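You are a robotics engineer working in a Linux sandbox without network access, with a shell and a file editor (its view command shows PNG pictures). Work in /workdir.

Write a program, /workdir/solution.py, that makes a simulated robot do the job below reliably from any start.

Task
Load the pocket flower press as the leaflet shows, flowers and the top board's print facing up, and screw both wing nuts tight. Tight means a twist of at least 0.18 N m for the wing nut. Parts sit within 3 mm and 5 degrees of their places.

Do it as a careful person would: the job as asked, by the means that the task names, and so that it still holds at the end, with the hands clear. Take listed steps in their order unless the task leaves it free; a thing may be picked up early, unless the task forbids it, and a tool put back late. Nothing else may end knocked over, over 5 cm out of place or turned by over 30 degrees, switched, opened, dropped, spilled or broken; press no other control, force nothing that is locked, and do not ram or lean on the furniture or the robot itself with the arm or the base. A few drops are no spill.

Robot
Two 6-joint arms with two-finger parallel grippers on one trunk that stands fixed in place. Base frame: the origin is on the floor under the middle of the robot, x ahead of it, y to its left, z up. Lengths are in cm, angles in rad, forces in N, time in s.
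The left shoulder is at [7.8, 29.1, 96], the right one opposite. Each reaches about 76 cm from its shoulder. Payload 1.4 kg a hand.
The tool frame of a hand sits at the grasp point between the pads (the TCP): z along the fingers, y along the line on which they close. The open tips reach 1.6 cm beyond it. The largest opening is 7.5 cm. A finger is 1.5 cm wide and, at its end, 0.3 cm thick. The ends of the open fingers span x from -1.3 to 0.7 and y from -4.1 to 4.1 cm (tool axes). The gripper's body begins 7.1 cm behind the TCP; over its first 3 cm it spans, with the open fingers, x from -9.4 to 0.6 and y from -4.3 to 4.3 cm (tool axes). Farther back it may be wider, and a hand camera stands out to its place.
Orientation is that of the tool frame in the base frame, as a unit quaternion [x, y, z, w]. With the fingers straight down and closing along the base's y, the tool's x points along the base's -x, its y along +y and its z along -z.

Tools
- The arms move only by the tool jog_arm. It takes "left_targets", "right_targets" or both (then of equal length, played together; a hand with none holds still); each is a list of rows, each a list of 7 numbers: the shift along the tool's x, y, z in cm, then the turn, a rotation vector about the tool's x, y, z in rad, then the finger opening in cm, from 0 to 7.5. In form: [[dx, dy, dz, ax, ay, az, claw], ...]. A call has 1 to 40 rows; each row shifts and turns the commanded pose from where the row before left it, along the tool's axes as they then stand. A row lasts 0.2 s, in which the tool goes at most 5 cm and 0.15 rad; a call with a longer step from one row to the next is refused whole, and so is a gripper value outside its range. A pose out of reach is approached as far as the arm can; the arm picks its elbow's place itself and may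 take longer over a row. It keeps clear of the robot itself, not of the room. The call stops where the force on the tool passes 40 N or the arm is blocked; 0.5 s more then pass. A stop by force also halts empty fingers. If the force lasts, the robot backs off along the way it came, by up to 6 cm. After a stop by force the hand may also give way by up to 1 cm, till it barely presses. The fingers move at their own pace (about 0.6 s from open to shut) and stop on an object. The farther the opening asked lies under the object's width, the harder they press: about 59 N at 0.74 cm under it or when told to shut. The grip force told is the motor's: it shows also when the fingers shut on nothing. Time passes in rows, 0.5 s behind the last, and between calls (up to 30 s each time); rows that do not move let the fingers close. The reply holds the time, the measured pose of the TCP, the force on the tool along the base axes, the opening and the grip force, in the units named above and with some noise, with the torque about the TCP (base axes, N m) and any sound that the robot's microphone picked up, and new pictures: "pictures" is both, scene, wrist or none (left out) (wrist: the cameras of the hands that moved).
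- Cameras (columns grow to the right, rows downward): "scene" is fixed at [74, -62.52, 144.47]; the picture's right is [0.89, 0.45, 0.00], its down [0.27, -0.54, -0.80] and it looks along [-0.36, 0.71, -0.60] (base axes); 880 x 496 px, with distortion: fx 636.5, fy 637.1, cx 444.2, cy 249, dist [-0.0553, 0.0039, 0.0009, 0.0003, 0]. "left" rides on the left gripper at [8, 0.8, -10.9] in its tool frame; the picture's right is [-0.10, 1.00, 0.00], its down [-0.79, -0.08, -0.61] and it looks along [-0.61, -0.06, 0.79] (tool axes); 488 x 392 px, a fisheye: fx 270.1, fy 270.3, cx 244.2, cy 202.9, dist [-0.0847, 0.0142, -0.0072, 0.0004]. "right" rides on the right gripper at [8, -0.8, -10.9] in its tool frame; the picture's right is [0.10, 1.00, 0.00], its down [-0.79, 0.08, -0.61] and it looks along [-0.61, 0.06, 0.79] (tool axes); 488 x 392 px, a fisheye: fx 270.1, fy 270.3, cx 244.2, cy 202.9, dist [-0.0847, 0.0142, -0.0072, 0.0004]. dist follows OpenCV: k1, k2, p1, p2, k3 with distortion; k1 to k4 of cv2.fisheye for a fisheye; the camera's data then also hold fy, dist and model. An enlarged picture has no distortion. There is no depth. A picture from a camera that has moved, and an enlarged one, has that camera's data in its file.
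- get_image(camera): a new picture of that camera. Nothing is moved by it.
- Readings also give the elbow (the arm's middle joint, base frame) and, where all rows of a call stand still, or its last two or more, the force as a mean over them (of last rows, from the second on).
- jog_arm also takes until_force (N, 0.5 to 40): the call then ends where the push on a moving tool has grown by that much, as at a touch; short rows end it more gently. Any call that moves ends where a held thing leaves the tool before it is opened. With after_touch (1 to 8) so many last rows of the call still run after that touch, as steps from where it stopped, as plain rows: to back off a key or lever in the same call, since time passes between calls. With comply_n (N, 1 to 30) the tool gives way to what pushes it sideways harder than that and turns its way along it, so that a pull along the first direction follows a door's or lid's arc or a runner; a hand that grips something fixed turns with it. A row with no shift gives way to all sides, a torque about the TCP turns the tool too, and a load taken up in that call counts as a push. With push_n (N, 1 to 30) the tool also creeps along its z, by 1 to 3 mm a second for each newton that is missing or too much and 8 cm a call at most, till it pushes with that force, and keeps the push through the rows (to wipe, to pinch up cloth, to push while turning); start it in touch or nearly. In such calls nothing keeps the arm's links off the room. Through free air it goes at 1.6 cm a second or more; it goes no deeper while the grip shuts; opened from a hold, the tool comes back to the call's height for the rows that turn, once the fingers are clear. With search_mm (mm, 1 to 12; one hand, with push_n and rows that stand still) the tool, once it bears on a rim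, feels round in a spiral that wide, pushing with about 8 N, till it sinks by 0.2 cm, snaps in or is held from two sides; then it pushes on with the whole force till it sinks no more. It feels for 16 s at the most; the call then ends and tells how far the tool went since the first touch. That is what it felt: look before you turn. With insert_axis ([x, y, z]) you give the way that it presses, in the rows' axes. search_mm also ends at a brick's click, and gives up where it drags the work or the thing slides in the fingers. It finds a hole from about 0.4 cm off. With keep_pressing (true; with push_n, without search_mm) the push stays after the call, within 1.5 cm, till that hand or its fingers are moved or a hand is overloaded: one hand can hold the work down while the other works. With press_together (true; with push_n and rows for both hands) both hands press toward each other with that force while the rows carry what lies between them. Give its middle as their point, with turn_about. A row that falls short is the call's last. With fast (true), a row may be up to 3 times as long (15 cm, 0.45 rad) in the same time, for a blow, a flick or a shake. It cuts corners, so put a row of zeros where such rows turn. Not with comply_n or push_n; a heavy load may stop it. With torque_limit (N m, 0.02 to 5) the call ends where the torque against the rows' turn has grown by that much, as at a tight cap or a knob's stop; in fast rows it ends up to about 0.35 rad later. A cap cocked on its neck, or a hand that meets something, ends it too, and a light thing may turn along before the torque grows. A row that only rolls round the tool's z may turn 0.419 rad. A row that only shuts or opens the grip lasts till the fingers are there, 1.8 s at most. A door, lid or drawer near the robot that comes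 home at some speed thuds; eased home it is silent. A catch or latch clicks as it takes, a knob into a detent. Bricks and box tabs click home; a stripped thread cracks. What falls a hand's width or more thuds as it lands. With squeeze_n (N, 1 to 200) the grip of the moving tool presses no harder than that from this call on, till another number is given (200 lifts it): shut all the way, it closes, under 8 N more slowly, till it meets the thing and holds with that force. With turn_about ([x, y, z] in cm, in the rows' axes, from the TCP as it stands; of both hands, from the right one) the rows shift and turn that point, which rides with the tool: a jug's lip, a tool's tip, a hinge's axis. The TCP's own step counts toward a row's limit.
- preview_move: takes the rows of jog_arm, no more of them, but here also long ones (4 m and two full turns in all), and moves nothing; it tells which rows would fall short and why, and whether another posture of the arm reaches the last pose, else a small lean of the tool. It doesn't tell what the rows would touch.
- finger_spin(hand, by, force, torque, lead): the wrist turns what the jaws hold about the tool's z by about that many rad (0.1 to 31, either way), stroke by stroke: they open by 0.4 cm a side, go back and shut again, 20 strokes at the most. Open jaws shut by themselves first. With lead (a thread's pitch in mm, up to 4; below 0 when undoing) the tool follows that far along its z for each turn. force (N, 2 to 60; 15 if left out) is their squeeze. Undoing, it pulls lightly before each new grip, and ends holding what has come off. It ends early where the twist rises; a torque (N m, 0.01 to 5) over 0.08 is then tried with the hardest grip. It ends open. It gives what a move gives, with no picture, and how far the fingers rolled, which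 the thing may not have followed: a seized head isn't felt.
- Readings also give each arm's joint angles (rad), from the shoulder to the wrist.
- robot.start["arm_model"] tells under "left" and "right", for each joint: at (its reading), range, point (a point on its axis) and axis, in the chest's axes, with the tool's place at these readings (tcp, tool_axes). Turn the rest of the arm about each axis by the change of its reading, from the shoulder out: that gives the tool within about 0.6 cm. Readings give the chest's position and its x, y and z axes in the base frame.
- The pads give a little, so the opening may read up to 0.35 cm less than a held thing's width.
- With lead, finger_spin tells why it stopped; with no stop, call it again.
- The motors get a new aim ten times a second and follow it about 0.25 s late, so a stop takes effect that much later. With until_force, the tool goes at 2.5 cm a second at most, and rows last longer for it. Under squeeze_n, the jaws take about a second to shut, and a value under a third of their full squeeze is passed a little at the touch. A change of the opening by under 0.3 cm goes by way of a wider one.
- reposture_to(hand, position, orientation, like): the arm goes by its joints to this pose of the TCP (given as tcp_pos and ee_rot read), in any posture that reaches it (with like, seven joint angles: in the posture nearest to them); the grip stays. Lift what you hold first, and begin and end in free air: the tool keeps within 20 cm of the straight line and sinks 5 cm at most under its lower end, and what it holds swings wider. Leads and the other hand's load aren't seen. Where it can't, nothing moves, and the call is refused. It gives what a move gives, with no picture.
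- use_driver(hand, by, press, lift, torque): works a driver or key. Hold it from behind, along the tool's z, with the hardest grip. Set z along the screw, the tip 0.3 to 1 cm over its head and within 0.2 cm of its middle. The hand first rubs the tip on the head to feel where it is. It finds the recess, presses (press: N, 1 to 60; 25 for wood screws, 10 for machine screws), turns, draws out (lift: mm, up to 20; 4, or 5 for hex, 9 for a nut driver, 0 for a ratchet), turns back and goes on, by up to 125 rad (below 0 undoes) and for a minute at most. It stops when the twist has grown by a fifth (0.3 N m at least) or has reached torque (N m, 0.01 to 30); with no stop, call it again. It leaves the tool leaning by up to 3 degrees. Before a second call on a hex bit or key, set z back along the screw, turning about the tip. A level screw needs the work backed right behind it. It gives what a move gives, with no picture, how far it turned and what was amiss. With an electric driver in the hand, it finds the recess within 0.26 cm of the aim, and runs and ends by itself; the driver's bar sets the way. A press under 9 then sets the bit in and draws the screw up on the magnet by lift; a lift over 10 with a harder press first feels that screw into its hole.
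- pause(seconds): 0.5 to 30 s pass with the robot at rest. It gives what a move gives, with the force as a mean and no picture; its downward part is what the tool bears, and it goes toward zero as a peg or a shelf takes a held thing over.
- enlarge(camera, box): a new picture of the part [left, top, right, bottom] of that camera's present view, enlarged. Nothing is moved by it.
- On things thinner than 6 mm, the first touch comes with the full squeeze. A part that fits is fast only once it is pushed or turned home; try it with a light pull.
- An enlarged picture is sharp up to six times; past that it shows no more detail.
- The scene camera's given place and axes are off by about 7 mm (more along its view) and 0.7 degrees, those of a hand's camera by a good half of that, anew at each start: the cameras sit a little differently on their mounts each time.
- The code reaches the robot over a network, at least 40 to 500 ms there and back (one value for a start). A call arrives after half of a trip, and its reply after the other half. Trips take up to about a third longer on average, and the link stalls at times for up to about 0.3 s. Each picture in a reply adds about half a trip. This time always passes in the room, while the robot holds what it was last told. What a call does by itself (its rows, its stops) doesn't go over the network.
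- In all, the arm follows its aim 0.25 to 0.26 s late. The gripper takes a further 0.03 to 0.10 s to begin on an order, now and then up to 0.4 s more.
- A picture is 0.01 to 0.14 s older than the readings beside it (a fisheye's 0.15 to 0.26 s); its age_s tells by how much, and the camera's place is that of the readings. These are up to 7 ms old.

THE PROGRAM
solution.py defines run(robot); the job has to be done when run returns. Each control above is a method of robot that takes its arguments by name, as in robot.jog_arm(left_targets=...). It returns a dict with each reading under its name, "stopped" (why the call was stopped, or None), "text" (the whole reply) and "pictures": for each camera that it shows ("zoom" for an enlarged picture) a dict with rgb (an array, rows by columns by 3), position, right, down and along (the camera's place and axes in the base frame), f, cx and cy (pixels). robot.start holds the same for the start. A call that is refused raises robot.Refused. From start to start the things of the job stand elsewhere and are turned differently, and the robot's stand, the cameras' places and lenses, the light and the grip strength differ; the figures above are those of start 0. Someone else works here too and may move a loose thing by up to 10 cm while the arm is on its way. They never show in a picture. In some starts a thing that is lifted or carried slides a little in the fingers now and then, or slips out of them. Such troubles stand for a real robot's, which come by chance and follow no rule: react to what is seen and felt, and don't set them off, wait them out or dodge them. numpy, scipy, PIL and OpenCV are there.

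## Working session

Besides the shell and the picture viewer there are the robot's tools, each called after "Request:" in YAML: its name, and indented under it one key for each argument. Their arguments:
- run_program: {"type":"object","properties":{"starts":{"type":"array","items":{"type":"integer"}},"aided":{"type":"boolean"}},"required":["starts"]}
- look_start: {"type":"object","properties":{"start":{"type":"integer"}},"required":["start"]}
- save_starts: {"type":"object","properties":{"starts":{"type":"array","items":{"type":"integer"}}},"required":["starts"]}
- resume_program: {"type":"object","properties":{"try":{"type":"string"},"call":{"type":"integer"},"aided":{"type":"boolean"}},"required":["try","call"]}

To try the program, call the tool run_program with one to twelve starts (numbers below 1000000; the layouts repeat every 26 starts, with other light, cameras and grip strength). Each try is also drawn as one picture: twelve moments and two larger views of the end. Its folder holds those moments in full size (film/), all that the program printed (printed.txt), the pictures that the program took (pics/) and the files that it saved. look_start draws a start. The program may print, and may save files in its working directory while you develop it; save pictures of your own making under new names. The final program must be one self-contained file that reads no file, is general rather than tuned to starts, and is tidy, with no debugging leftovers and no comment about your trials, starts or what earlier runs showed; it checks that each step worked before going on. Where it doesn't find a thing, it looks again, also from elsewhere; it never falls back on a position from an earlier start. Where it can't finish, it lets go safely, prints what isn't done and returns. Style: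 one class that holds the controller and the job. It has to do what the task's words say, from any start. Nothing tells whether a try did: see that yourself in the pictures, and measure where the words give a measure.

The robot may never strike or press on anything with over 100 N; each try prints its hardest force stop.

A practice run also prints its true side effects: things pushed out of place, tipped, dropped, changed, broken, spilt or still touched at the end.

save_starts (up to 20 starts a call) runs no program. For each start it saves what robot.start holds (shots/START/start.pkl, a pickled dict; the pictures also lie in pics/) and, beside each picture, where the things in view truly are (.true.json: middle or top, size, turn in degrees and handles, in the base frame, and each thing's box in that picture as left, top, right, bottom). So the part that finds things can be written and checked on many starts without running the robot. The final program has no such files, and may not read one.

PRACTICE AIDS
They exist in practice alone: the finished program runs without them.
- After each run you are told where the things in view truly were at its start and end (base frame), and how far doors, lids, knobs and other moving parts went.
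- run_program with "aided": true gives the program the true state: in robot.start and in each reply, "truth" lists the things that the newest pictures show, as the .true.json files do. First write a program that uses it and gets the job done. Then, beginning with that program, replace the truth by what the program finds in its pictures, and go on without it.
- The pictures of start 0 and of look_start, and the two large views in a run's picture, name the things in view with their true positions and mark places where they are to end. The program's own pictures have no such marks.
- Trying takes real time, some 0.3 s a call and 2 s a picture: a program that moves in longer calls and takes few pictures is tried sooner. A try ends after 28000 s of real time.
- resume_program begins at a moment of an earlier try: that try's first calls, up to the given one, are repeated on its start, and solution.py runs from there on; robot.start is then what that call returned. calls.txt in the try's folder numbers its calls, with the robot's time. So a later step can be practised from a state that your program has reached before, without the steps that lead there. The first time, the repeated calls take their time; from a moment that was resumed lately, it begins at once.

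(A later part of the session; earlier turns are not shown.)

```bash
cd /workdir; cat src/j_screw.py src/k_job.py
```

```text
    # ---- screwing --------------------------------------------------------------------------------------------

    def own_end(self, arm):
        """The end of the press that this arm works at while the other one holds."""
        near_left = min((-1, 1), key=lambda end: self.bearing(self.left, self.bolt_tip(end))[1])
        return near_left if arm is self.left else -near_left

    def plan_swing(self, arm, end):
        """The pitch for work at a nut, and the headings between which the hand swings, clear of the other hand."""
        spot = self.bolt_tip(end) + UP * 0.7
        bearing, inward = self.bearing(arm, spot)[0], yaw_of(self.press) + (end > 0) * np.pi
        headings, best = bearing + np.radians(np.arange(-78, 79, 3)), None
        for pitch in np.radians(range(21 if arm is self.right else 30, 46, 3)):
            free = [heading for heading in headings
                    if abs(wrap(heading - inward)) < 2.38 and self.margin(arm, self.pinching(spot, heading, pitch)) > 0.22]
            merit = min(free[-1] - free[0], 1.9) - 0.5 * pitch if free else -np.inf
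            if free and (best is None or merit > best.merit):
                low = max(min(bearing - 0.9, free[-1] - 1.9), free[0])
                best = Record(merit=merit, pitch=pitch, low=low, high=min(free[-1], low + 1.9))
        if best is None:
            raise Unfinished("a bolt lies out of reach")
        return best

    def sight_nut(self, arm, guess):
        """The pose of the nut that sits on a bolt about at `guess`, however it is turned, and its gap to the washer."""
        view = self.look(arm, apply(guess, drum(3.0, -1.4, 1.2)))
        spread = [0.4, 0.4, 0.3, 0.015, 0.015, 0.2]
        fit = self.fit(view, nut_shape, guess, spread, (60, 12, 4))
        if fit.quality < 0.65:
            matches = sorted(match_shape(view, nut_shape, guess[:3, 3], 2.0, PARTS["nut"].turns), key=lambda match: -match.score)
            fits = [self.fit(view, nut_shape, match.pose, spread, (20, 8, 4)) for match in matches[:2]]
            fit = max(fits + [fit], key=lambda fit: fit.quality)
        if fit.quality < 0.55:
            return None, None
        nut = level(fit.pose[:3, 3], yaw_of(fit.pose))
        for body in PARTS["nut"].bodies:
            cover(view, apply(nut, body))
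        washer = self.fit(view, lambda eye: drum_edges(eye, WASHER_RADIUS, WASHER), shifted(nut, -UP * (HUB + 0.15)),
                          [0.03, 0.03, 0.3, 0.005, 0.005, 0.01], (40, 10, 4))
        return nut, (nut[2, 3] - HUB - washer.pose[2, 3] if washer.quality > 0.5 else None)

    def reach_nut(self, arm, end, swing):
        """Bring the open hand over the nut at one end. Returns the nut's pose and gap, or None if none shows there."""
        guess = level(self.bolt_tip(end) + UP * 0.45, self.wings.get(end, 0.0))
        for share in (0.5, 0.8, 0.2):
            self.travel(arm, self.pinching(guess[:3, 3] + UP * 3.6, swing.low + share * (swing.high - swing.low), swing.pitch), NUT_OPEN)
            nut, gap = self.sight_nut(arm, guess)
            if nut is not None:
                return nut, gap
        return None, None

    @staticmethod
    def by_tips(nut, heading):
        """Whether fingers at this heading close on the tips of the wings rather than on the hub."""
        return bool(abs(wrap(heading - yaw_of(nut), np.pi)) > np.pi / 4)

    def ring_nut(self, arm, nut, gap, swing):
        """Open the fingers, swing them back round the nut and look at it again. Returns its pose and gap."""
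        def around(heading):
            height = 0.5 if self.by_tips(nut, heading) else 0.18 - 0.5 * np.clip(gap, 0, 0.4)
            return self.pinching(nut[:3, 3] + UP * height, heading, swing.pitch)

        def square_to_wings():
            return np.clip(swing.high + 0.25 - (swing.high + 0.25 - yaw_of(nut)) % (np.pi / 2), swing.low, swing.high)

        heading = square_to_wings()
        turned, here = wrap(heading - self.heading(arm)), apply(self.tool(arm), PINCH)
        way = apply(around(heading), PINCH) - here
        shares = np.linspace(0, 1, int(max(abs(turned) / 0.13, np.linalg.norm(way) / 0.5)) + 2)[1:]
        poses = [self.pinching(here + way * share, heading - turned * (1 - share), swing.pitch) for share in shares]
        aims = self.led(arm.read, [joints_for(arm, pose)[0] - arm.offsets for pose in poses])
        self.jog(arm, [arm.aim] + aims + [aims[-1], joints_for(arm, poses[-1])[0] - arm.offsets], NUT_OPEN)
        self.trim(arm)
        for _ in range(3):
            nut, seen = self.sight_nut(arm, nut)
            if nut is None:
                return None, gap
            gap = gap if seen is None else (seen + gap) / 2
            heading = square_to_wings()
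            if abs(wrap(heading - self.heading(arm))) > 0.4:
                self.move(arm, around(heading), pace=0.8)
                continue
            far = np.linalg.norm((around(heading) - self.tool(arm))[:3, 3]) > 1.0
            self.settle(arm, around(heading), PINCH, (0.15, 0.13, 0.03, 0.08) if gap < NEARLY_DOWN else (0.3, 0.2, 0.05, 0.15), 4)
            if not far:
                break
        return nut, gap

    def turn_nut(self, arm, nut, swing, gently):
        """Grip the nut and turn it clockwise to the end of the swing. Returns whether it bore the full twist."""
        def joints_at(angle):
            return joints_for(arm, level(axis, -angle) @ frame(-axis) @ start)[0] - arm.offsets + slack

        if gently:
            self.grip(arm, 0.0, 200)
            if abs(arm.width - (3.25 if self.by_tips(nut, self.heading(arm)) else 1.25)) > 0.2:
                return False
        start, axis, slack, first = self.tool(arm), nut[:3, 3], arm.read - self.linked(arm), self.heading(arm)
        angle = max(wrap(first - swing.low), 0.05)
        path = [joints_at(share) for share in np.linspace(0, angle, int(angle / (0.05 if gently else 0.13)) + 2)[1:]]
        aims = [arm.aim] + self.led(arm.read, path)
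        if self.jog(arm, aims, 0.0, squeeze_n=200, torque_limit=0.22 if gently else 0.45) and arm.twist < 0.22:
            return False
        turned, borne = wrap(first - self.heading(arm)), 0
        for _ in range(24):
            if arm.twist < TIGHT:
                turned += np.clip((TIGHT + 0.08 - arm.twist) / (6.0 if arm is self.right else 3.0), 0.01, 0.08)
            if arm.width < 1.0 or wrap(swing.low - self.heading(arm)) > 0.1 or turned > angle + 0.6:
                break
            if not self.jog(arm, self.led(path[0], [joints_at(turned)]) * 4):
                break
            borne = borne + 1 if arm.twist > TIGHT else 0
            if borne == 2:
                break
        self.jog(arm, [arm.read] * 3)
        return borne == 2

    def screw(self, arm):
        """Run the nut at this arm's end down by quarter turns. Returns whether it ends tight on its washer."""
        end = self.own_end(arm)
        swing = self.plan_swing(arm, end)
        nut, gap, tight = None, 0.0, False
        for _ in range(40):
            if nut is None:
                nut, seen = self.reach_nut(arm, end, swing)
                gap = gap if seen is None else seen
            if nut is None:
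                break
            nut, gap = self.ring_nut(arm, nut, gap, swing)
            if nut is None:
                self.let_go(arm, NUT_OPEN)
                continue
            first = self.heading(arm)
            tight = self.turn_nut(arm, nut, swing, gap < NEARLY_DOWN) and gap < NEARLY_DOWN + 0.03
            turned = wrap(first - self.heading(arm))
            nut, gap = level(nut[:3, 3], yaw_of(nut) - turned), gap - LEAD * turned / (2 * np.pi)
            self.wings[end] = yaw_of(nut)
            self.note_press(shifted(self.press, nut[:3, 3] - self.bolt_tip(end)))
            if tight:
                break
        self.let_go(arm, NUT_OPEN)
        return tight

    def hold_press(self):
        """Take the top board by its sides with the left hand."""
        arm = self.left
        for _ in range(3):
            self.locate_press(arm)
            grip = self.facing(arm, self.press) @ self.holding(np.array([-5.6, 0, self.stack - 0.3]), 0.62, 0.45)
            self.travel(arm, shifted(grip, UP * 5), OPEN)
            self.move(arm, grip, pace=0.5)
            self.settle(arm, grip, tolerance=(0.12, 0.12, 0.02, 0.015), tries=5)
            self.grip(arm, 0.0, HOLD_SQUEEZE)
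            if abs(arm.width - WIDTH) < 0.3:
                return
            self.let_go(arm)
        raise Unfinished("the press could not be held")

    def brace_press(self):
        """Set the right hand's fingertips beside the top board, where screwing at the other end would swing it."""
        arm = self.right
        self.locate_press(arm)
        end = self.own_end(arm)
        spot = apply(self.press, (end * 6.2, -end * (WIDTH / 2 + 1.15), self.stack - 0.8))
        brace = self.pinching(spot, yaw_of(self.press) + end * np.pi / 2, 0.7)
        back = shifted(brace, apply(self.press, (0, -end, 0)) - self.press[:3, 3])
        self.travel(arm, shifted(back, UP * 5), 1.5)
        self.move(arm, back, brace, pace=0.5)
        self.settle(arm, brace, PINCH, (0.12, 0.12, 0.03, 0.05), 5)

    def tighten(self, arm):
        """Screw the nut at this arm's end tight while the other hand keeps the press from turning."""
        helper = self.right if arm is self.left else self.left
        for _ in range(3):
            self.park(helper)
            self.locate_press(arm)
            press = self.press
            self.park(arm)
            self.hold_press() if helper is self.left else self.brace_press()
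            self.press = press
            tight = self.screw(arm)
            self.park(arm)
            self.let_go(helper, OPEN if helper is self.left else helper.opening)
            if tight:
                return self.park(helper)
        raise Unfinished("a wing nut could not be screwed tight")

    # ---- the job ---------------------------------------------------------------------------------------------

    def steps(self):
        """The leaflet's steps in their order, each with its name."""
        def part(kind, arm):
            return lambda: self.put_on(kind, self.own_end(arm))

        return [("finding the press", self.survey),
                *((f"laying the {kind}", lambda kind=kind: self.lay(kind)) for kind in LAYERS),
                ("placing the press within both hands' reach", self.draw_near),
                ("the first washer", part("washer", self.right)),
                ("the second washer", part("washer", self.left)),
                ("the first wing nut", part("nut", self.right)),
                ("screwing the first wing nut", lambda: self.tighten(self.right)),
                ("the second wing nut", part("nut", self.left)),
                ("screwing the second wing nut", lambda: self.tighten(self.left)),
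                ("trying the first wing nut again", lambda: self.tighten(self.right)),
                ("sliding the press back to its place", self.slide_back)]

    def slide_press(self, place):
        """Slide the press over the table with the left hand."""
        arm = self.left
        self.hold_press()
        shift = place - self.press[:3, 3]
        self.move(arm, shifted(self.tool(arm), shift), pace=0.25)
        self.press = shifted(self.press, shift)
        self.let_go(arm)
        self.locate_press(arm)

    def draw_near(self):
        """Slide the press toward the right arm if that could not work at its bolts."""
        self.home = self.press[:3, 3]
        excess = self.bearing(self.right, self.bolt_tip(self.own_end(self.right)))[1] - 57.0
        if excess > 1.0:
            self.slide_press(self.home + unit((self.right.hub - self.home) * [1, 1, 0]) * excess)
        self.park(self.left)
        self.locate_press(self.right)

    def slide_back(self):
        self.locate_press(self.left)
        if np.linalg.norm(self.home - self.press[:3, 3]) > 3.5:
            self.slide_press(self.home)

    def withdraw(self):
        """Put down whatever is held and take both hands away."""
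        for arm in self.arms:
            if arm.held:
                try:
                    self.put_back(arm)
                except Slipped:
                    pass
            if self.tool(arm)[2, 3] < CARRY - 0.5 or arm.held:
                self.let_go(arm)
        for arm in self.arms:
            self.park(arm)

    def run(self):
        steps = self.steps()
        try:
            while steps:
                steps[0][1]()
                steps.pop(0)
        except (Unfinished, self.robot.Refused) as reason:
            print(f"Stopped: {reason}. Not done: {', '.join(name for name, _ in steps)}.")
        self.withdraw()
```

```bash
cd /workdir; cat src/i_parts.py
```

```text
    # ---- washers and nuts ------------------------------------------------------------------------------------

    @staticmethod
    def pinching(spot, heading, pitch):
        """The tool pose that has a spot between the ends of the pads."""
        pose = hand_pose((0, 0, 0), heading, pitch)
        return shifted(pose, spot - apply(pose, PINCH))

    def heading(self, arm):
        return yaw_of(self.tool(arm) @ frame(rotation=turn(UP * np.pi / 2))) - np.pi / 2

    def bolt_tip(self, end):
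        return apply(self.press, (end * HOLE_X, 0, BOLT_HEIGHT))

    def sight_part(self, arm, kind, guess, doubt):
        """The pose of a standing washer or nut that is within about `doubt` of a guess, or None."""
        view = self.look(arm, apply(guess, drum(1.8 + 3 * doubt, -1.0, 1.2)))
        fit = self.fit(view, PARTS[kind].shape, guess, [doubt] * 3 + [0.015, 0.015, 0.5 * doubt], (50, 12, 4))
        if fit.quality > 0.65:
            return fit.pose
        parts = self.loose_parts(self.look(arm, apply(guess, drum(5.0, -1.0, 1.2))), kind, guess[:3, 3], 4.0)
        return min(parts, key=lambda part: np.linalg.norm((part.pose - guess)[:2, 3])).pose if parts else None

    def loose_parts(self, view, kind, middle, radius):
        """The washers or nuts that a picture shows round a point, but for those on the bolts."""
        return [part for part in find_parts(view, kind, middle, radius)
                if all(np.linalg.norm((part.pose[:3, 3] - self.bolt_tip(end))[:2]) > 0.9 for end in (-1, 1))]

    def search_parts(self, arm, kind, near):
        """Look at the table patch by patch, outward from a point, until a washer or nut of this kind shows."""
        ring = [radius * np.array([np.cos(angle), np.sin(angle), 0]) for radius, count in ((0, 1), (13, 6), (25, 10))
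                for angle in np.arange(count) * 2 * np.pi / count]
        for swing, spot in itertools.product((0.0, 0.5), np.r_[near[:2], TABLE + 1.6] + ring):
            bearing, distance = self.bearing(arm, spot)
            if not (28 < distance < 70 and -0.8 < bearing < 1.3):
                continue
            pose = self.viewpoint(arm, self.polar(arm, bearing, min(distance, 56), spot[2]), swing, 0.15, 0, 29, (-0.2, 0, 1))
            if pose is None:
                continue
            self.travel(arm, pose, OPEN)
            view = self.look(arm, spot + drum(10.0, -1.0, 1.0))
            self.loose = [part for other in PARTS for part in self.loose_parts(view, other, spot, 11.0)]
            if any(part.kind == kind for part in self.loose):
                return
        raise Unfinished(f"a {kind} was not found")

    def plan_pinch(self, arm, kind, pose, tip):
        """The heading and pitch with which to take a part so that it can also be set on its bolt, or None."""
        spot, best = apply(pose, (0, 0, PARTS[kind].spot)), None
        bearing = self.bearing(arm, spot)[0]
        headings = yaw_of(pose) + np.arange(4) * np.pi / 2 if kind == "nut" else [bearing]
        for (quarter, heading), pitch in itertools.product(enumerate(headings), np.radians(range(12, 50, 3))):
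            pick = self.pinching(spot, heading, pitch)
            at_pick = min(self.margin(arm, pick), self.margin(arm, shifted(pick, UP * 4)))
            at_bolt = self.margin(arm, self.pinching(tip + UP, self.bearing(arm, tip)[0], pitch))
            cost = np.degrees(pitch) + 60 * max(0.0, 0.5 - at_pick) + 60 * max(0.0, 0.8 - at_bolt) + 20 * (quarter % 2 == 0)
            if min(at_pick, at_bolt) > 0.05 and (best is None or cost < best.cost):
                best = Record(cost=cost, pose=pick, pitch=pitch, width=3.4 if quarter % 2 else PARTS[kind].width)
        return best

    def take_part(self, arm, kind, pose, tip):
        """Pinch a washer or nut and lift it. Returns whether it is in the fingers."""
        for height, doubt in ((4.0, 0.5), (0.0, 0.2), (0.0, 0.15), (0.0, 0.15)):
            grip = self.plan_pinch(arm, kind, pose, tip)
            if grip is None:
                return False
            if height:
                self.travel(arm, shifted(grip.pose, UP * height), grip.width + 1.9)
            else:
                if self.tool(arm)[2, 3] > grip.pose[2, 3] + 1:
                    self.move(arm, shifted(grip.pose, UP * 2), shifted(grip.pose, UP * 0.2), pace=0.6)
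                self.settle(arm, grip.pose, PINCH, (0.12, 0.1, 0.015, 0.03), 5)
            pose = self.sight_part(arm, kind, pose, doubt)
            if pose is None:
                self.let_go(arm, arm.opening)
                return False
            if np.abs(apply(inverse(self.tool(arm)) @ pose, (0, 0, PARTS[kind].spot)) - PINCH).max() < 0.2:
                break
        self.grip(arm, 0.0, PART_SQUEEZE)
        if not grip.width - 0.35 < arm.width < grip.width + 0.15:
            self.let_go(arm, grip.width + 1.9)
            return False
        here = self.tool(arm)
        arm.held = Record(kind=kind, pose=inverse(here) @ pose, origin=here, bodies=PARTS[kind].bodies, width=grip.width)
        self.move(arm, shifted(here, UP * 1.2), shifted(here, UP * 4), pace=0.6)
        return True

    def see_part_at_bolt(self, arm, end, tip):
        """Measure the held part and the bolt's tip in one picture. Returns the tip, or None if it isn't there."""
        held = arm.held
        guess = self.tool(arm) @ held.pose
        view = self.look(arm, np.vstack([apply(guess, drum(2.0, -1.0, 1.2)), tip + drum(1.8 if end in self.washers else 3.0, -1.2, 0)]), mask_load=False)
        for spread, reaches in (([0.15] * 3 + [0.04] * 3, (16, 6, 4)), ([0.4] * 3 + [0.2] * 3, (50, 16, 4))):
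            fit = self.fit(view, PARTS[held.kind].shape, guess, spread, reaches)
            if fit.quality > 0.6:
                held.pose = inverse(view.tool) @ fit.pose
                break
        self.mask_load(arm, view)
        if end in self.washers:
            proud = BOLT_HEIGHT - self.stack - WASHER
            fit = self.fit(view, lambda eye: washer_shape(eye, True), frame(tip - UP * proud), [0.4] * 3 + [0.01] * 3, (50, 12, 4))
            return apply(fit.pose, UP * proud) if fit.quality > 0.55 else None
        guess = shifted(self.press, tip - self.bolt_tip(end))
        fit = self.fit(view, self.press_outline, guess, [0.3, 0.3, 0.2, 0.01, 0.01, 0.01], (30, 10, 4))
        return apply(fit.pose, (end * HOLE_X, 0, BOLT_HEIGHT)) if fit.quality > 0.5 else None

    def thread_part(self, arm, end):
        """Set the held part on a bolt. Returns whether a washer is well over it, or a nut has taken the thread."""
        held, tip = arm.held, self.bolt_tip(end)
        mouth = (0, 0, -PARTS[held.kind].height)
        heading = self.bearing(arm, tip)[0]

        def tool_for(height):
            yaw = heading + yaw_of(self.tool(arm) @ held.pose) - self.heading(arm)
            return level(tip + UP * (height - mouth[2]), yaw) @ inverse(held.pose)

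        def gap():
            return apply(self.tool(arm) @ held.pose, mouth) - tip

        self.travel(arm, tool_for(1.4))
        for _ in range(8):
            seen = self.see_part_at_bolt(arm, end, tip)
            if seen is None:
                self.move(arm, shifted(self.tool(arm), UP * 3))
                self.locate_press(arm)
                tip = self.bolt_tip(end)
                heading = self.bearing(arm, tip)[0]
                self.travel(arm, tool_for(1.4))
                continue
            tip = seen
            if held.kind == "nut" and gap()[2] < 0 and np.linalg.norm(gap()) < 0.3:
                self.move(arm, shifted(self.tool(arm), UP * (self.bolt_tip(end) - tip)[2]), pace=0.5)
                return True
            point = apply(held.pose, mouth)
            self.move(arm, tool_for(0.45), pace=0.5)
            self.settle(arm, tool_for(0.3), point, (0.05, 0.12, 0.02, 0.03), 7)
            self.feel_down(arm, point, gap()[2] + 0.6, 0.1, rows=20)
            if held.kind == "washer":
                seen = self.see_part_at_bolt(arm, end, tip)
                tip = tip if seen is None else seen
                if gap()[2] < -0.25 and np.linalg.norm(gap()[:2]) < 0.3:
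                    return True
            self.move(arm, shifted(self.tool(arm), UP * 1.0), pace=0.5)
        return False

    def part_is_on(self, arm, kind, end):
        """Whether a washer lies flat round this bolt, or a nut stands upright on it."""
        self.locate_press(arm)
        seat = shifted(self.press, self.bolt_tip(end) - self.press[:3, 3] + UP * (self.stack + WASHER - BOLT_HEIGHT))
        if kind == "nut":
            nut = self.sight_nut(arm, level(seat[:3, 3] + UP * 1.25, self.wings.get(end, 0.0)))[0]
            return nut is not None and np.linalg.norm((nut - seat)[:2, 3]) < 0.6
        view = self.look(arm, apply(seat, drum(3.0, -1.0, 1.0)))
        fit = self.fit(view, lambda eye: washer_shape(eye, True), seat, [0.2, 0.2, 0.2, 0.01, 0.01, 0.01], (30, 10, 4))
        return fit.quality > 0.6 and np.abs((fit.pose - seat)[:3, 3]).max() < 0.5

    def put_on(self, kind, end):
        """Fetch a washer or nut and set it on the bolt at one end."""
        arm = self.right
        self.park(self.left)
        for _ in range(8):
            if not any(part.kind == kind for part in self.loose):
                self.search_parts(arm, kind, self.parts_near)
            part = max((part for part in self.loose if part.kind == kind), key=lambda part: part.merit)
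            self.loose, self.parts_near = [other for other in self.loose if other is not part], part.pose[:3, 3]
            try:
                if not self.take_part(arm, kind, part.pose, self.bolt_tip(end)):
                    self.loose = []
                    continue
                if not self.thread_part(arm, end):
                    self.put_back(arm)
            except Slipped:
                pass
            left_at = self.tool(arm) @ arm.held.pose
            self.wings[end] = yaw_of(left_at)
            self.let_go(arm, arm.held.width + 1.9)
            if np.linalg.norm((left_at[:3, 3] - self.bolt_tip(end))[:2]) < 3 and self.part_is_on(arm, kind, end):
                self.washers.add(end)
                return
            self.loose, self.parts_near = [], left_at[:3, 3]
        raise Unfinished(f"a {kind} could not be set on its bolt")
```

```bash
cd /workdir; cat src/h_cards.py; cat dev/harness.py; cat dev/e20.py
```

```text
    # ---- keeping track of the press --------------------------------------------------------------------------

    def facing(self, arm, pose):
        """The same plate pose with its x pointing away from the arm."""
        away = np.cos(yaw_of(pose) - self.bearing(arm, pose[:3, 3])[0]) >= 0
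        return pose if away else pose @ level((0, 0, 0), np.pi)

    def press_box(self, margin):
        return apply(self.press, box((-8 - margin, 8 + margin), (-2.6 - margin, 2.6 + margin), (-1, BOLT_HEIGHT)))

    def note_press(self, pose):
        yaw = yaw_of(self.press)
        self.press = level(np.r_[pose[:2, 3], TABLE + BASE_TOP], yaw + wrap(yaw_of(pose) - yaw, np.pi))

    def check_press(self, view):
        """Fit the press at its known place in a picture that shows all of it."""
        fit = self.sight_press(view, self.press, [0.4, 0.4, 0.1, 0.003, 0.003, 0.04], False)
        fit = fit or self.sight_press(view, self.press, [0.8, 0.8, 0.15, 0.005, 0.005, 0.06], True)
        if fit is None or fit.shown < 0.7:
            return False
        self.note_press(fit.pose)
        return True

    def locate_press(self, arm):
        """Look at the press from above, and for it if it isn't where it stood. Returns the picture that shows it."""
        for swing, distance in ((0, 24), (-0.4, 30), (0.4, 30), (0, 34), (-0.7, 26), (0.7, 26)):
            sight = (-0.2, 0.55 * np.sign(arm.hub[1]), 1) if arm.held else (-0.33, 0, 1)
            pose = self.viewpoint(arm, self.press[:3, 3], swing, 0.1, 0, distance, sight)
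            if pose is None:
                continue
            self.travel(arm, pose)
            for _ in range(2):
                view = self.look(arm, self.press_box(1.5))
                if self.check_press(view):
                    return view
                wide = self.look(arm)
                plates = find_plates(wide, self.press[:3, 3] + UP * self.stack, 26, LENGTH, WIDTH, count=8)
                fits = [self.sight_press(wide, shifted(plate.pose, -UP * self.stack), [0.5, 0.4, 0.15, 0.005, 0.005, 0.04], False)
                        for plate in plates if plate.score > 0.2]
                fits = [fit for fit in fits if fit and fit.shown > 0.8 and (marks_seen(fit) > 0.6 or self.washers)]
                if not fits:
                    break
                self.note_press(max(fits, key=lambda fit: fit.quality + marks_seen(fit)).pose)
        raise Unfinished("the press was lost from sight")

    # ---- cards and top board ---------------------------------------------------------------------------------

    def search(self, kind):
        """Look over the table until a plate of this kind shows."""
        bearings = (0.25, -0.1, -0.5, -0.85, 0.55) if kind in ("daisy", "board") else (-0.55, -0.8, -0.3, 0.1, -1.05)
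        for pitch in (0.3, 0.55, 0.05):
            for bearing in bearings:
                view = self.lookout(self.left, bearing, pitch)
                for height in (2.1, 0.6):
                    plates = self.plates_in(view, self.polar(self.left, bearing, 40 + 25 * pitch, 0), 38, pitch != 0.3, height)
                    self.remember(plate for plate in plates
                                  if plate.kind == kind or np.linalg.norm((plate.pose - self.press)[:2, 3]) > 3)
                    if any(plate.kind == kind for plate in self.seen):
                        return
        raise Unfinished(f"the {kind} was not found")

    @staticmethod
    def holding(spot, pitch, depth, heading=0.0, roll=0.0):
        """The tool pose that has a spot between the pads and the shorter fingertip `depth` below it."""
        pose = hand_pose((0, 0, 0), heading, pitch, roll)
        along = 1.6 - (depth - 0.62 * np.sin(pitch)) / np.cos(pitch)
        return shifted(pose, spot - apply(pose, (0, 0, along)))

    def plan_card_grip(self, arm, card, thickness):
        """The plainest way to take a card: the pose to come down in, the pose to close in and the card's pose then.

        Far cards are taken near their end with a leaning hand. One that lies far across the arm's line is turned on
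        its rest as the fingers close, which keeps the wrist over the way that the arm came by.
        """
        bearing, distance = self.bearing(arm, card[:3, 3])
        across = wrap(bearing - yaw_of(card))
        side, room, best = np.sign(across), card[2, 3] - thickness / 2 - TABLE, None
        depth, press = min(0.6 + thickness / 8, room), self.facing(arm, self.press)
        for pitch, roll, slant, back in itertools.product(np.radians(range(9, 56, 3)), (0, 0.1, 0.19), (0, 0.26, 0.47), (2.5, 4, 5.5, 6.3, 7)):
            stray = max(0.0, abs(across) - slant - 0.35) * (distance > 55)
            cost = np.degrees(pitch + 2 * max(0.0, pitch - 0.65) + 1.5 * roll + 0.9 * slant + 4 * stray) + 2.0 * back
            if (roll and room < 1.5) or back > 7.3 - 2 * slant or (best and cost > best.cost):
                continue
            spot, dip = np.array([-back, 0, -thickness / 2]), depth + 0.45 * WIDTH * np.sin(roll)
            turned = card @ level((0, 0, 0), side * slant)
            first = card @ self.holding(spot, pitch, dip, side * slant, side * roll)
            last = turned @ self.holding(spot, pitch, dip, 0, side * roll)
            at_pick = min(self.margin(arm, first), self.margin(arm, shifted(first, UP * 2)) + 0.04)
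            at_press = min(self.margin(arm, shifted(press @ inverse(turned) @ last, UP * height)) for height in (0, 5))
            cost += 60 * max(0.0, 0.3 - at_pick) + 100 * max(0.0, 0.15 - at_pick) + 30 * max(0.0, 0.7 - at_press)
            if min(at_pick, at_press) > 0.05 and (best is None or cost < best.cost):
                best = Record(cost=cost, first=first, last=last, card=turned, slant=slant, pitch=pitch, roll=roll, back=back)
        return best

    def sight_card(self, arm, kind, guess):
        """The pose of a card that lies near `guess`, or None."""
        view = self.look(arm, apply(guess, box((-10, 10), (-4.5, 4.5), (0, -1))))
        fit = self.fit(view, plate_shape(kind), guess, [0.7, 0.5, 0.5, 0.025, 0.025, 0.04], (36, 16, 6, 4))
        if fit.quality > 0.45 and marks_seen(fit) > 0.6 and face_kind(view, fit.pose) in (FACES[kind], None):
            return fit.pose
        wide = self.look(arm)
        plates = [plate for height in (2.1, 0.6) for plate in self.plates_in(wide, guess[:3, 3], 22, height=height) if plate.kind == kind]
        return min(plates, key=lambda plate: np.linalg.norm((plate.pose - guess)[:2, 3])).pose if plates else None

    def let_go(self, arm, opening=OPEN):
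        """Open the fingers and lift the hand clear."""
        arm.held = None
        self.grip(arm, opening)
        here = self.tool(arm)
        self.move(arm, self.within_reach(arm, shifted(here, UP * 2)), self.within_reach(arm, shifted(here, UP * max(CARRY + 1 - here[2, 3], 2.5))))

    def put_back(self, arm):
        """Return what the hand may still hold to where it was taken."""
        self.travel(arm, shifted(arm.held.origin, UP * 0.3))

    def take_card(self, arm, kind):
        """Grip a card across its width and lift it. Returns whether the fingers closed on it."""
        if not any(plate.kind == kind for plate in self.seen):
            self.search(kind)
        plate = max((plate for plate in self.seen if plate.kind == kind), key=lambda plate: plate.merit)
        self.seen = [other for other in self.seen if other is not plate]
        card, steady, thickness = plate.pose, False, THICKNESS[kind]
        for _ in range(5):
            card = self.facing(arm, card if card[2, 2] < 0.998 else level(card[:3, 3], yaw_of(card)))
            grip = self.plan_card_grip(arm, card, thickness)
            if grip is None:
                raise Unfinished(f"the {kind} lies out of reach")
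            if steady:
                break
            self.travel(arm, self.within_reach(arm, shifted(grip.first, UP * 6)), OPEN)
            guess, card = card, self.sight_card(arm, kind, card)
            if card is None:
                return False
            steady = np.linalg.norm((card - guess)[:2, 3]) < 2.0
        self.grip_used = grip
        self.move(arm, shifted(grip.first, UP * 2))
        self.settle(arm, shifted(grip.first, UP * 2), tolerance=(0.2, 0.5, 0.02, 0.015), tries=3)
        self.move(arm, grip.first, pace=0.5)
        self.settle(arm, grip.first, tolerance=(0.25, 0.15, 0.02, 0.02), tries=5)
        if grip.slant:
            path = self.line_to(arm, arm.read, grip.last, 0.3)
            self.follow(arm, path, np.linspace(OPEN, WIDTH + 1.0, len(path)))
            self.settle(arm, grip.last, tolerance=(0.25, 0.15, 0.02, 0.02), tries=3)
        self.grip(arm, 0.0, CARD_SQUEEZE)
        if not WIDTH - 0.4 < arm.width < WIDTH + 0.08:
            self.let_go(arm)
            self.seen.append(Record(kind=kind, pose=grip.card, merit=9.0))
            return False
        arm.held = Record(kind=kind, pose=inverse(self.tool(arm)) @ grip.card, origin=grip.last, width=WIDTH,
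                          bodies=[box((-8.1, 8.1), (-2.7, 2.7), (0.05, -thickness - 0.05))])
        self.move(arm, shifted(grip.last, UP * 1.5), self.within_reach(arm, shifted(grip.last, UP * 6)), pace=0.7)
        return True

    def see_card(self, arm, also=()):
        """Measure how the card lies in the fingers. Returns the picture with the card masked, or None if it's gone."""
        held = arm.held
        view = self.look(arm, np.vstack([apply(self.tool(arm) @ held.pose, held.bodies[0] * 1.12), *also]), mask_load=False)
        for spread, reaches in (([0.3, 0.2, 0.3, 0.03, 0.05, 0.02], (20, 6, 4)), ([0.8, 0.3, 0.8, 0.06, 0.2, 0.08], (80, 40, 12, 4))):
            fit = self.fit(view, plate_shape(held.kind), view.tool @ held.pose, spread, reaches)
            if arm.width > WIDTH - 0.6 and fit.quality > 0.5 and fit.quality + marks_seen(fit) > 0.95:
                held.pose = inverse(view.tool) @ fit.pose
                self.mask_load(arm, view)
                return view
        return None

    def lower_card(self, arm, goal, press):
        """Bring the card down over the bolts; `goal` is the tool's pose as they just meet. Returns whether it went on."""
        middle = arm.held.pose[:3, 3]
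        self.move(arm, shifted(goal, UP * 0.45), pace=0.5)
        self.settle(arm, shifted(goal, UP * 0.35), middle, (0.06, 0.15, 0.015, 0.005), tries=7)
        self.feel_down(arm, middle, apply(self.tool(arm), middle)[2] - apply(goal, middle)[2] + 1.1, 0.13, 0.008)
        if self.see_card(arm) is None:
            return False
        holes = apply(inverse(press) @ self.tool(arm) @ arm.held.pose, box((-HOLE_X, HOLE_X), (0,), (-THICKNESS[arm.held.kind],)))
        self.holes = holes - [[-HOLE_X, 0, BOLT_HEIGHT], [HOLE_X, 0, BOLT_HEIGHT]]
        return holes[:, 2].max() < BOLT_HEIGHT - 0.35

    def thread_card(self, arm):
        """Pass the held card over both bolts and lower it onto the stack. Returns False if that could not be done."""
        thickness = THICKNESS[arm.held.kind]

        def tool_for(height, ahead=0.0):
            return press @ frame((ahead, 0, height + thickness)) @ inverse(arm.held.pose)

        for _ in range(6):
            press = self.press = self.facing(arm, self.press)
            eye = apply(inverse(arm.held.pose), arm.mount[:3, 3])
            hidden_from = -8 + (-8 - eye[0]) * (BOLT_HEIGHT + 1.3 - self.stack) / (eye[2] + thickness)
            self.travel(arm, self.within_reach(arm, tool_for(BOLT_HEIGHT + 1.3, np.clip(-3.5 - hidden_from, 0, 4.5))))
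            view = self.see_card(arm, [self.press_box(0.8)])
            if view is None:
                return False
            fit = self.fit(view, self.press_outline, press, [0.2, 0.2, 0.15, 0.008, 0.008, 0.005], (16, 6, 4))
            self.near_fit = (press, fit)
            if fit.quality < 0.5 or np.abs(step_between(press, fit.pose)[[0, 1, 5]] / [0.4, 0.4, 0.017]).max() > 1:
                self.move(arm, self.within_reach(arm, tool_for(BOLT_HEIGHT + 4.0)))
                self.locate_press(arm)
                continue
            press = fit.pose
            if self.lower_card(arm, tool_for(BOLT_HEIGHT), press):
                tips = apply(inverse(arm.held.pose), box((-0.6, 0.65), (-WIDTH / 2, WIDTH / 2), (1.6,)))
                self.move(arm, tool_for(min(self.stack + max(0.1 - thickness - tips[:, 2].min(), 0.2), BOLT_HEIGHT - 0.4)), pace=0.3)
                return True
            self.move(arm, shifted(self.tool(arm), UP * 2.5), pace=0.5)
        return False

    def layer_is_on(self, arm, kind):
        """Whether a card of this kind now lies flat on the stack; if so, it is the stack's new top."""
        below, self.top = self.top, frame(UP * (self.stack + THICKNESS[kind]))
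        near = np.linalg.norm((self.tool(arm) - self.press)[:2, 3]) < 9
        view = near and self.look(arm, self.press_box(1.5))
        if not (near and self.check_press(view)):
            view = self.locate_press(arm)
        base = self.fit(view, lambda eye: press_shape(eye, self.top, lid=False), self.press, [0.1, 0.1, 0.1, 0.006, 0.006, 0.006], (6, 4))
        card = self.fit(view, lambda eye: card_shape(eye, THICKNESS[kind], ()), base.pose @ self.top, [0.2, 0.2, 0.3, 0.02, 0.03, 0.02], (12, 4))
        lie = inverse(base.pose) @ card.pose
        self.top_fit = (base.pose @ self.top, card, face_kind(view, card.pose))
        flat = np.abs(apply(lie, box((-8, 8), (0,), (0,)))[:, 2] - self.stack).max() < 0.35
        if not (flat and card.quality > 0.5 and face_kind(view, card.pose) == FACES[kind]):
            self.top = below
            return False
        card = self.fit(view, lambda eye: card_shape(eye, THICKNESS[kind], ()), base.pose @ self.top, [0.08, 0.08, 0.01, 0.001, 0.001, 0.008], (6, 4))
        lie = inverse(base.pose) @ card.pose
        self.note_press(base.pose)
        self.top = level(np.r_[lie[:2, 3], self.stack], yaw_of(lie))
        return True

    def lay(self, kind):
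        arm = self.left
        for _ in range(9):
            try:
                if not self.take_card(arm, kind):
                    continue
                if self.see_card(arm) is None or not self.thread_card(arm):
                    self.put_back(arm)
            except Slipped:
                pass
            left_at = self.tool(arm) @ arm.held.pose
            self.let_go(arm)
            if np.linalg.norm((left_at - self.press)[:2, 3]) < 6 and self.layer_is_on(arm, kind):
                return
            self.seen.append(Record(kind=kind, pose=level(np.r_[left_at[:2, 3], TABLE + 2.0], yaw_of(left_at)), merit=9.0))
        raise Unfinished(f"the {kind} could not be laid")


# ================= development harness =================
import pickle, copy, traceback, os
np.set_printoptions(precision=2, suppress=True, linewidth=220)
D = np.radians
T0 = time.time()
LOG = open('log.txt', 'w')
class Rec:
    def __init__(s, robot): s.r = robot; s.start = robot.start; s.Refused = robot.Refused; s.log = []; s.n = 0; s.truth = robot.start.get('truth'); s.last = robot.start
    def __getattr__(s, name):
        def f(**k):
            r = getattr(s.r, name)(**k); s.n += 1
            s.log.append(dict({a: b for a, b in r.items() if a not in ('pictures', 'text')}, call=(name, k), n=s.n))
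            if 'clock' in r: s.last = r
            if r.get('truth'): s.truth = r['truth']
            ex = [l for l in r['text'].split('\n') if l and not l.startswith(('left', 'right_', 'right j', 'chest', 'clock', 'truth')) and 'times; it has' not in l and l != 'taken']
            if ex: print('   >>', s.n, name, ex, file=LOG)
            return r
        return f
def P(T): return '(%.2f %.2f %.2f | %.1f %.1f %.1f)' % (*T[:3, 3], *np.degrees([np.arcsin(T[2, 1]), -np.arcsin(T[2, 0]), yaw_of(T)]))
def F(d, k=range(6)): return '[' + ' '.join('%.1f' % (d[i] * (10 if i < 3 else 57.3)) for i in k) + ']'
_make_view = make_view
def make_view(picture):
    v = _make_view(picture); v.jpg = cv2.imencode('.jpg', picture['rgb'], [cv2.IMWRITE_JPEG_QUALITY, 95])[1]; return v
class Dev(FlowerPress):
    def __init__(s, robot, *saved):
        s.robot = Rec(robot)
        s.restore(*saved) if saved else FlowerPress.__init__(s, s.robot)
        s.dev = Record(fits=[], points={}, settles=[], t0=time.process_time())
    def say(s, *a): print(s.robot.n, *a, flush=True, file=LOG)
    def fit(s, view, shape, guess, spread, reaches):
        f = FlowerPress.fit(s, view, shape, guess, spread, reaches)
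        s.dev.fits.append(Record(n=s.robot.n, who='/'.join(x.name for x in traceback.extract_stack(limit=3)[:2]), view=Record(**{**vars(view), 'image': None, 'rgb': view.jpg, 'hidden': None if view.hidden is None else cv2.imencode('.png', view.hidden.astype(np.uint8))[1]}), guess=guess, spread=spread, reaches=reaches, fit=Record(**{k: v.astype(np.float32) if k in ('outline', 'near') else v for k, v in vars(f).items() if k not in ('slopes', 'miss')})))
        return f
    def settle(s, arm, goal, point=(0, 0, 0), *a, **k):
        n = s.robot.n; e0 = difference(goal @ frame(point), s.tool(arm) @ frame(point))
        r = FlowerPress.settle(s, arm, goal, point, *a, **k); e = difference(goal @ frame(point), s.tool(arm) @ frame(point))
        s.dev.settles.append((n, s.robot.n - n, r, e0, e)); return r
    def checkpoint(s, name):
        s.dev.points[name] = (s.robot.n, copy.deepcopy({k: v for k, v in vars(s).items() if k not in ('robot', 'dev')})); s.say('CP', name, 't%d wall%d' % (s.robot.last['clock'], time.time() - T0))
    def restore(s, run, name):
        n, state = pickle.load(open(f'/workdir/runs/{run}/log.pkl', 'rb'))['points'][name]; vars(s).update(state); s.robot.n = n
    def true(s, name): return [t for t in s.robot.truth or [] if t['name'] == name]
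    def save(s):
        print('cpu %.0f calls %d clock %.0f' % (time.process_time() - s.dev.t0, s.robot.n, s.robot.last['clock']))
        pickle.dump(dict(log=s.robot.log, fits=s.dev.fits, points=s.dev.points, settles=s.dev.settles), open('log.pkl', 'wb'))

def tru(s,name,near): return min(s.true(name) or [dict(centre=[0,0,0],yaw=0,tilt=0,foot_top_z=[0,0])],key=lambda t:np.linalg.norm(np.array(t['centre'])-near))
NOTES=[]
def short(x):
    if isinstance(x,np.ndarray) and x.shape==(4,4): return P(x)
    if isinstance(x,Record): return getattr(x,'side','rec')
    if isinstance(x,(float,np.floating)): return '%.2f'%x
    if isinstance(x,(tuple,list)): return '('+' '.join(map(short,x))+')'
    return str(x)
def traced(name,more=None,bad=None):
    inner=getattr(FlowerPress,name)
    def f(s,*a,**k):
        n=s.robot.n; k0=len(s.dev.fits)
        try: r=inner(s,*a,**k)
        except Slipped:
            s.say(name,'SLIPPED',short(a[0]),P(s.tool(a[0])),a[0].width); NOTES.append('slip:%s:%s@%d'%(name,a[0].held.kind,s.robot.n)); raise
        s.say('%s<%d'%(name,n),*[short(x) for x in a if isinstance(x,(str,int,Record))],'->',short(r),'q',*['%.2f'%x.fit.quality for x in s.dev.fits[k0:][-3:]],more(s,r,*a) if more else '')
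        if bad and bad(r): NOTES.append('%s@%d'%(name,s.robot.n))
        return r
    setattr(Dev,name,f)
no=lambda r: r is None or r is False or r is np.False_
traced('calibrate',lambda s,r,arm: '%s %s %s'%(P(s.press),np.degrees(arm.offsets),getattr(arm,'misfit','')),no)
traced('search'); traced('sight_card',None,no); traced('take_card',lambda s,r,arm,k: arm.width,no)
traced('see_card',lambda s,r,arm,*a: P(arm.held.pose),no); traced('lower_card',lambda s,r,*a: [F(h,[0,1,2]) for h in getattr(s,'holes',[])]); traced('thread_card',None,no)
traced('locate_press',lambda s,r,arm: P(s.press)); traced('layer_is_on',lambda s,r,*a: s.top_fit[2],no)
traced('search_parts',lambda s,r,*a: [(p.kind,p.pose[:3,3],round(float(p.merit),2)) for p in s.loose])
traced('sight_part',None,no); traced('take_part',lambda s,r,arm,*a: '%s p%d'%(arm.width,np.degrees(np.arcsin(-s.tool(arm)[2,0]))),no)
traced('see_part_at_bolt',lambda s,r,arm,*a: r is not None and F((apply(s.tool(arm)@arm.held.pose,(0,0,-PARTS[arm.held.kind].height))-r)@turn(UP*s.heading(arm)),range(3)),no)
traced('thread_part',None,no); traced('part_is_on',None,no); traced('sight_nut',None,lambda r: r[0] is None); traced('hold_press',lambda s,r: s.left.width); traced('brace_press'); traced('plan_swing',lambda s,r,*a: np.degrees([r.pitch,r.low,r.high]))
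traced('turn_nut',lambda s,r,arm,nut,sw,g: 'w%.2f gent%d to h%d T%.2f t%d'%(arm.width,g,np.degrees(s.heading(arm)),arm.twist,s.robot.last['clock'])); traced('screw',None,no); traced('slide_press')
def go(s,first,last=99):
    try:
        for i,(name,step) in enumerate(s.steps()):
            if first<=i<last: s.checkpoint('s%d'%i); step()
        s.checkpoint('end'); print('DONE',end=' ')
    except Unfinished as e: print('UNFINISHED',name,e,s.robot.n,end=' ')
    except Exception: print(traceback.format_exc()[-700:])
    try: s.withdraw()
    finally: print(*NOTES[:14],end=' '); s.save()
def run(robot):
    s=Dev(robot); go(s,0)
```

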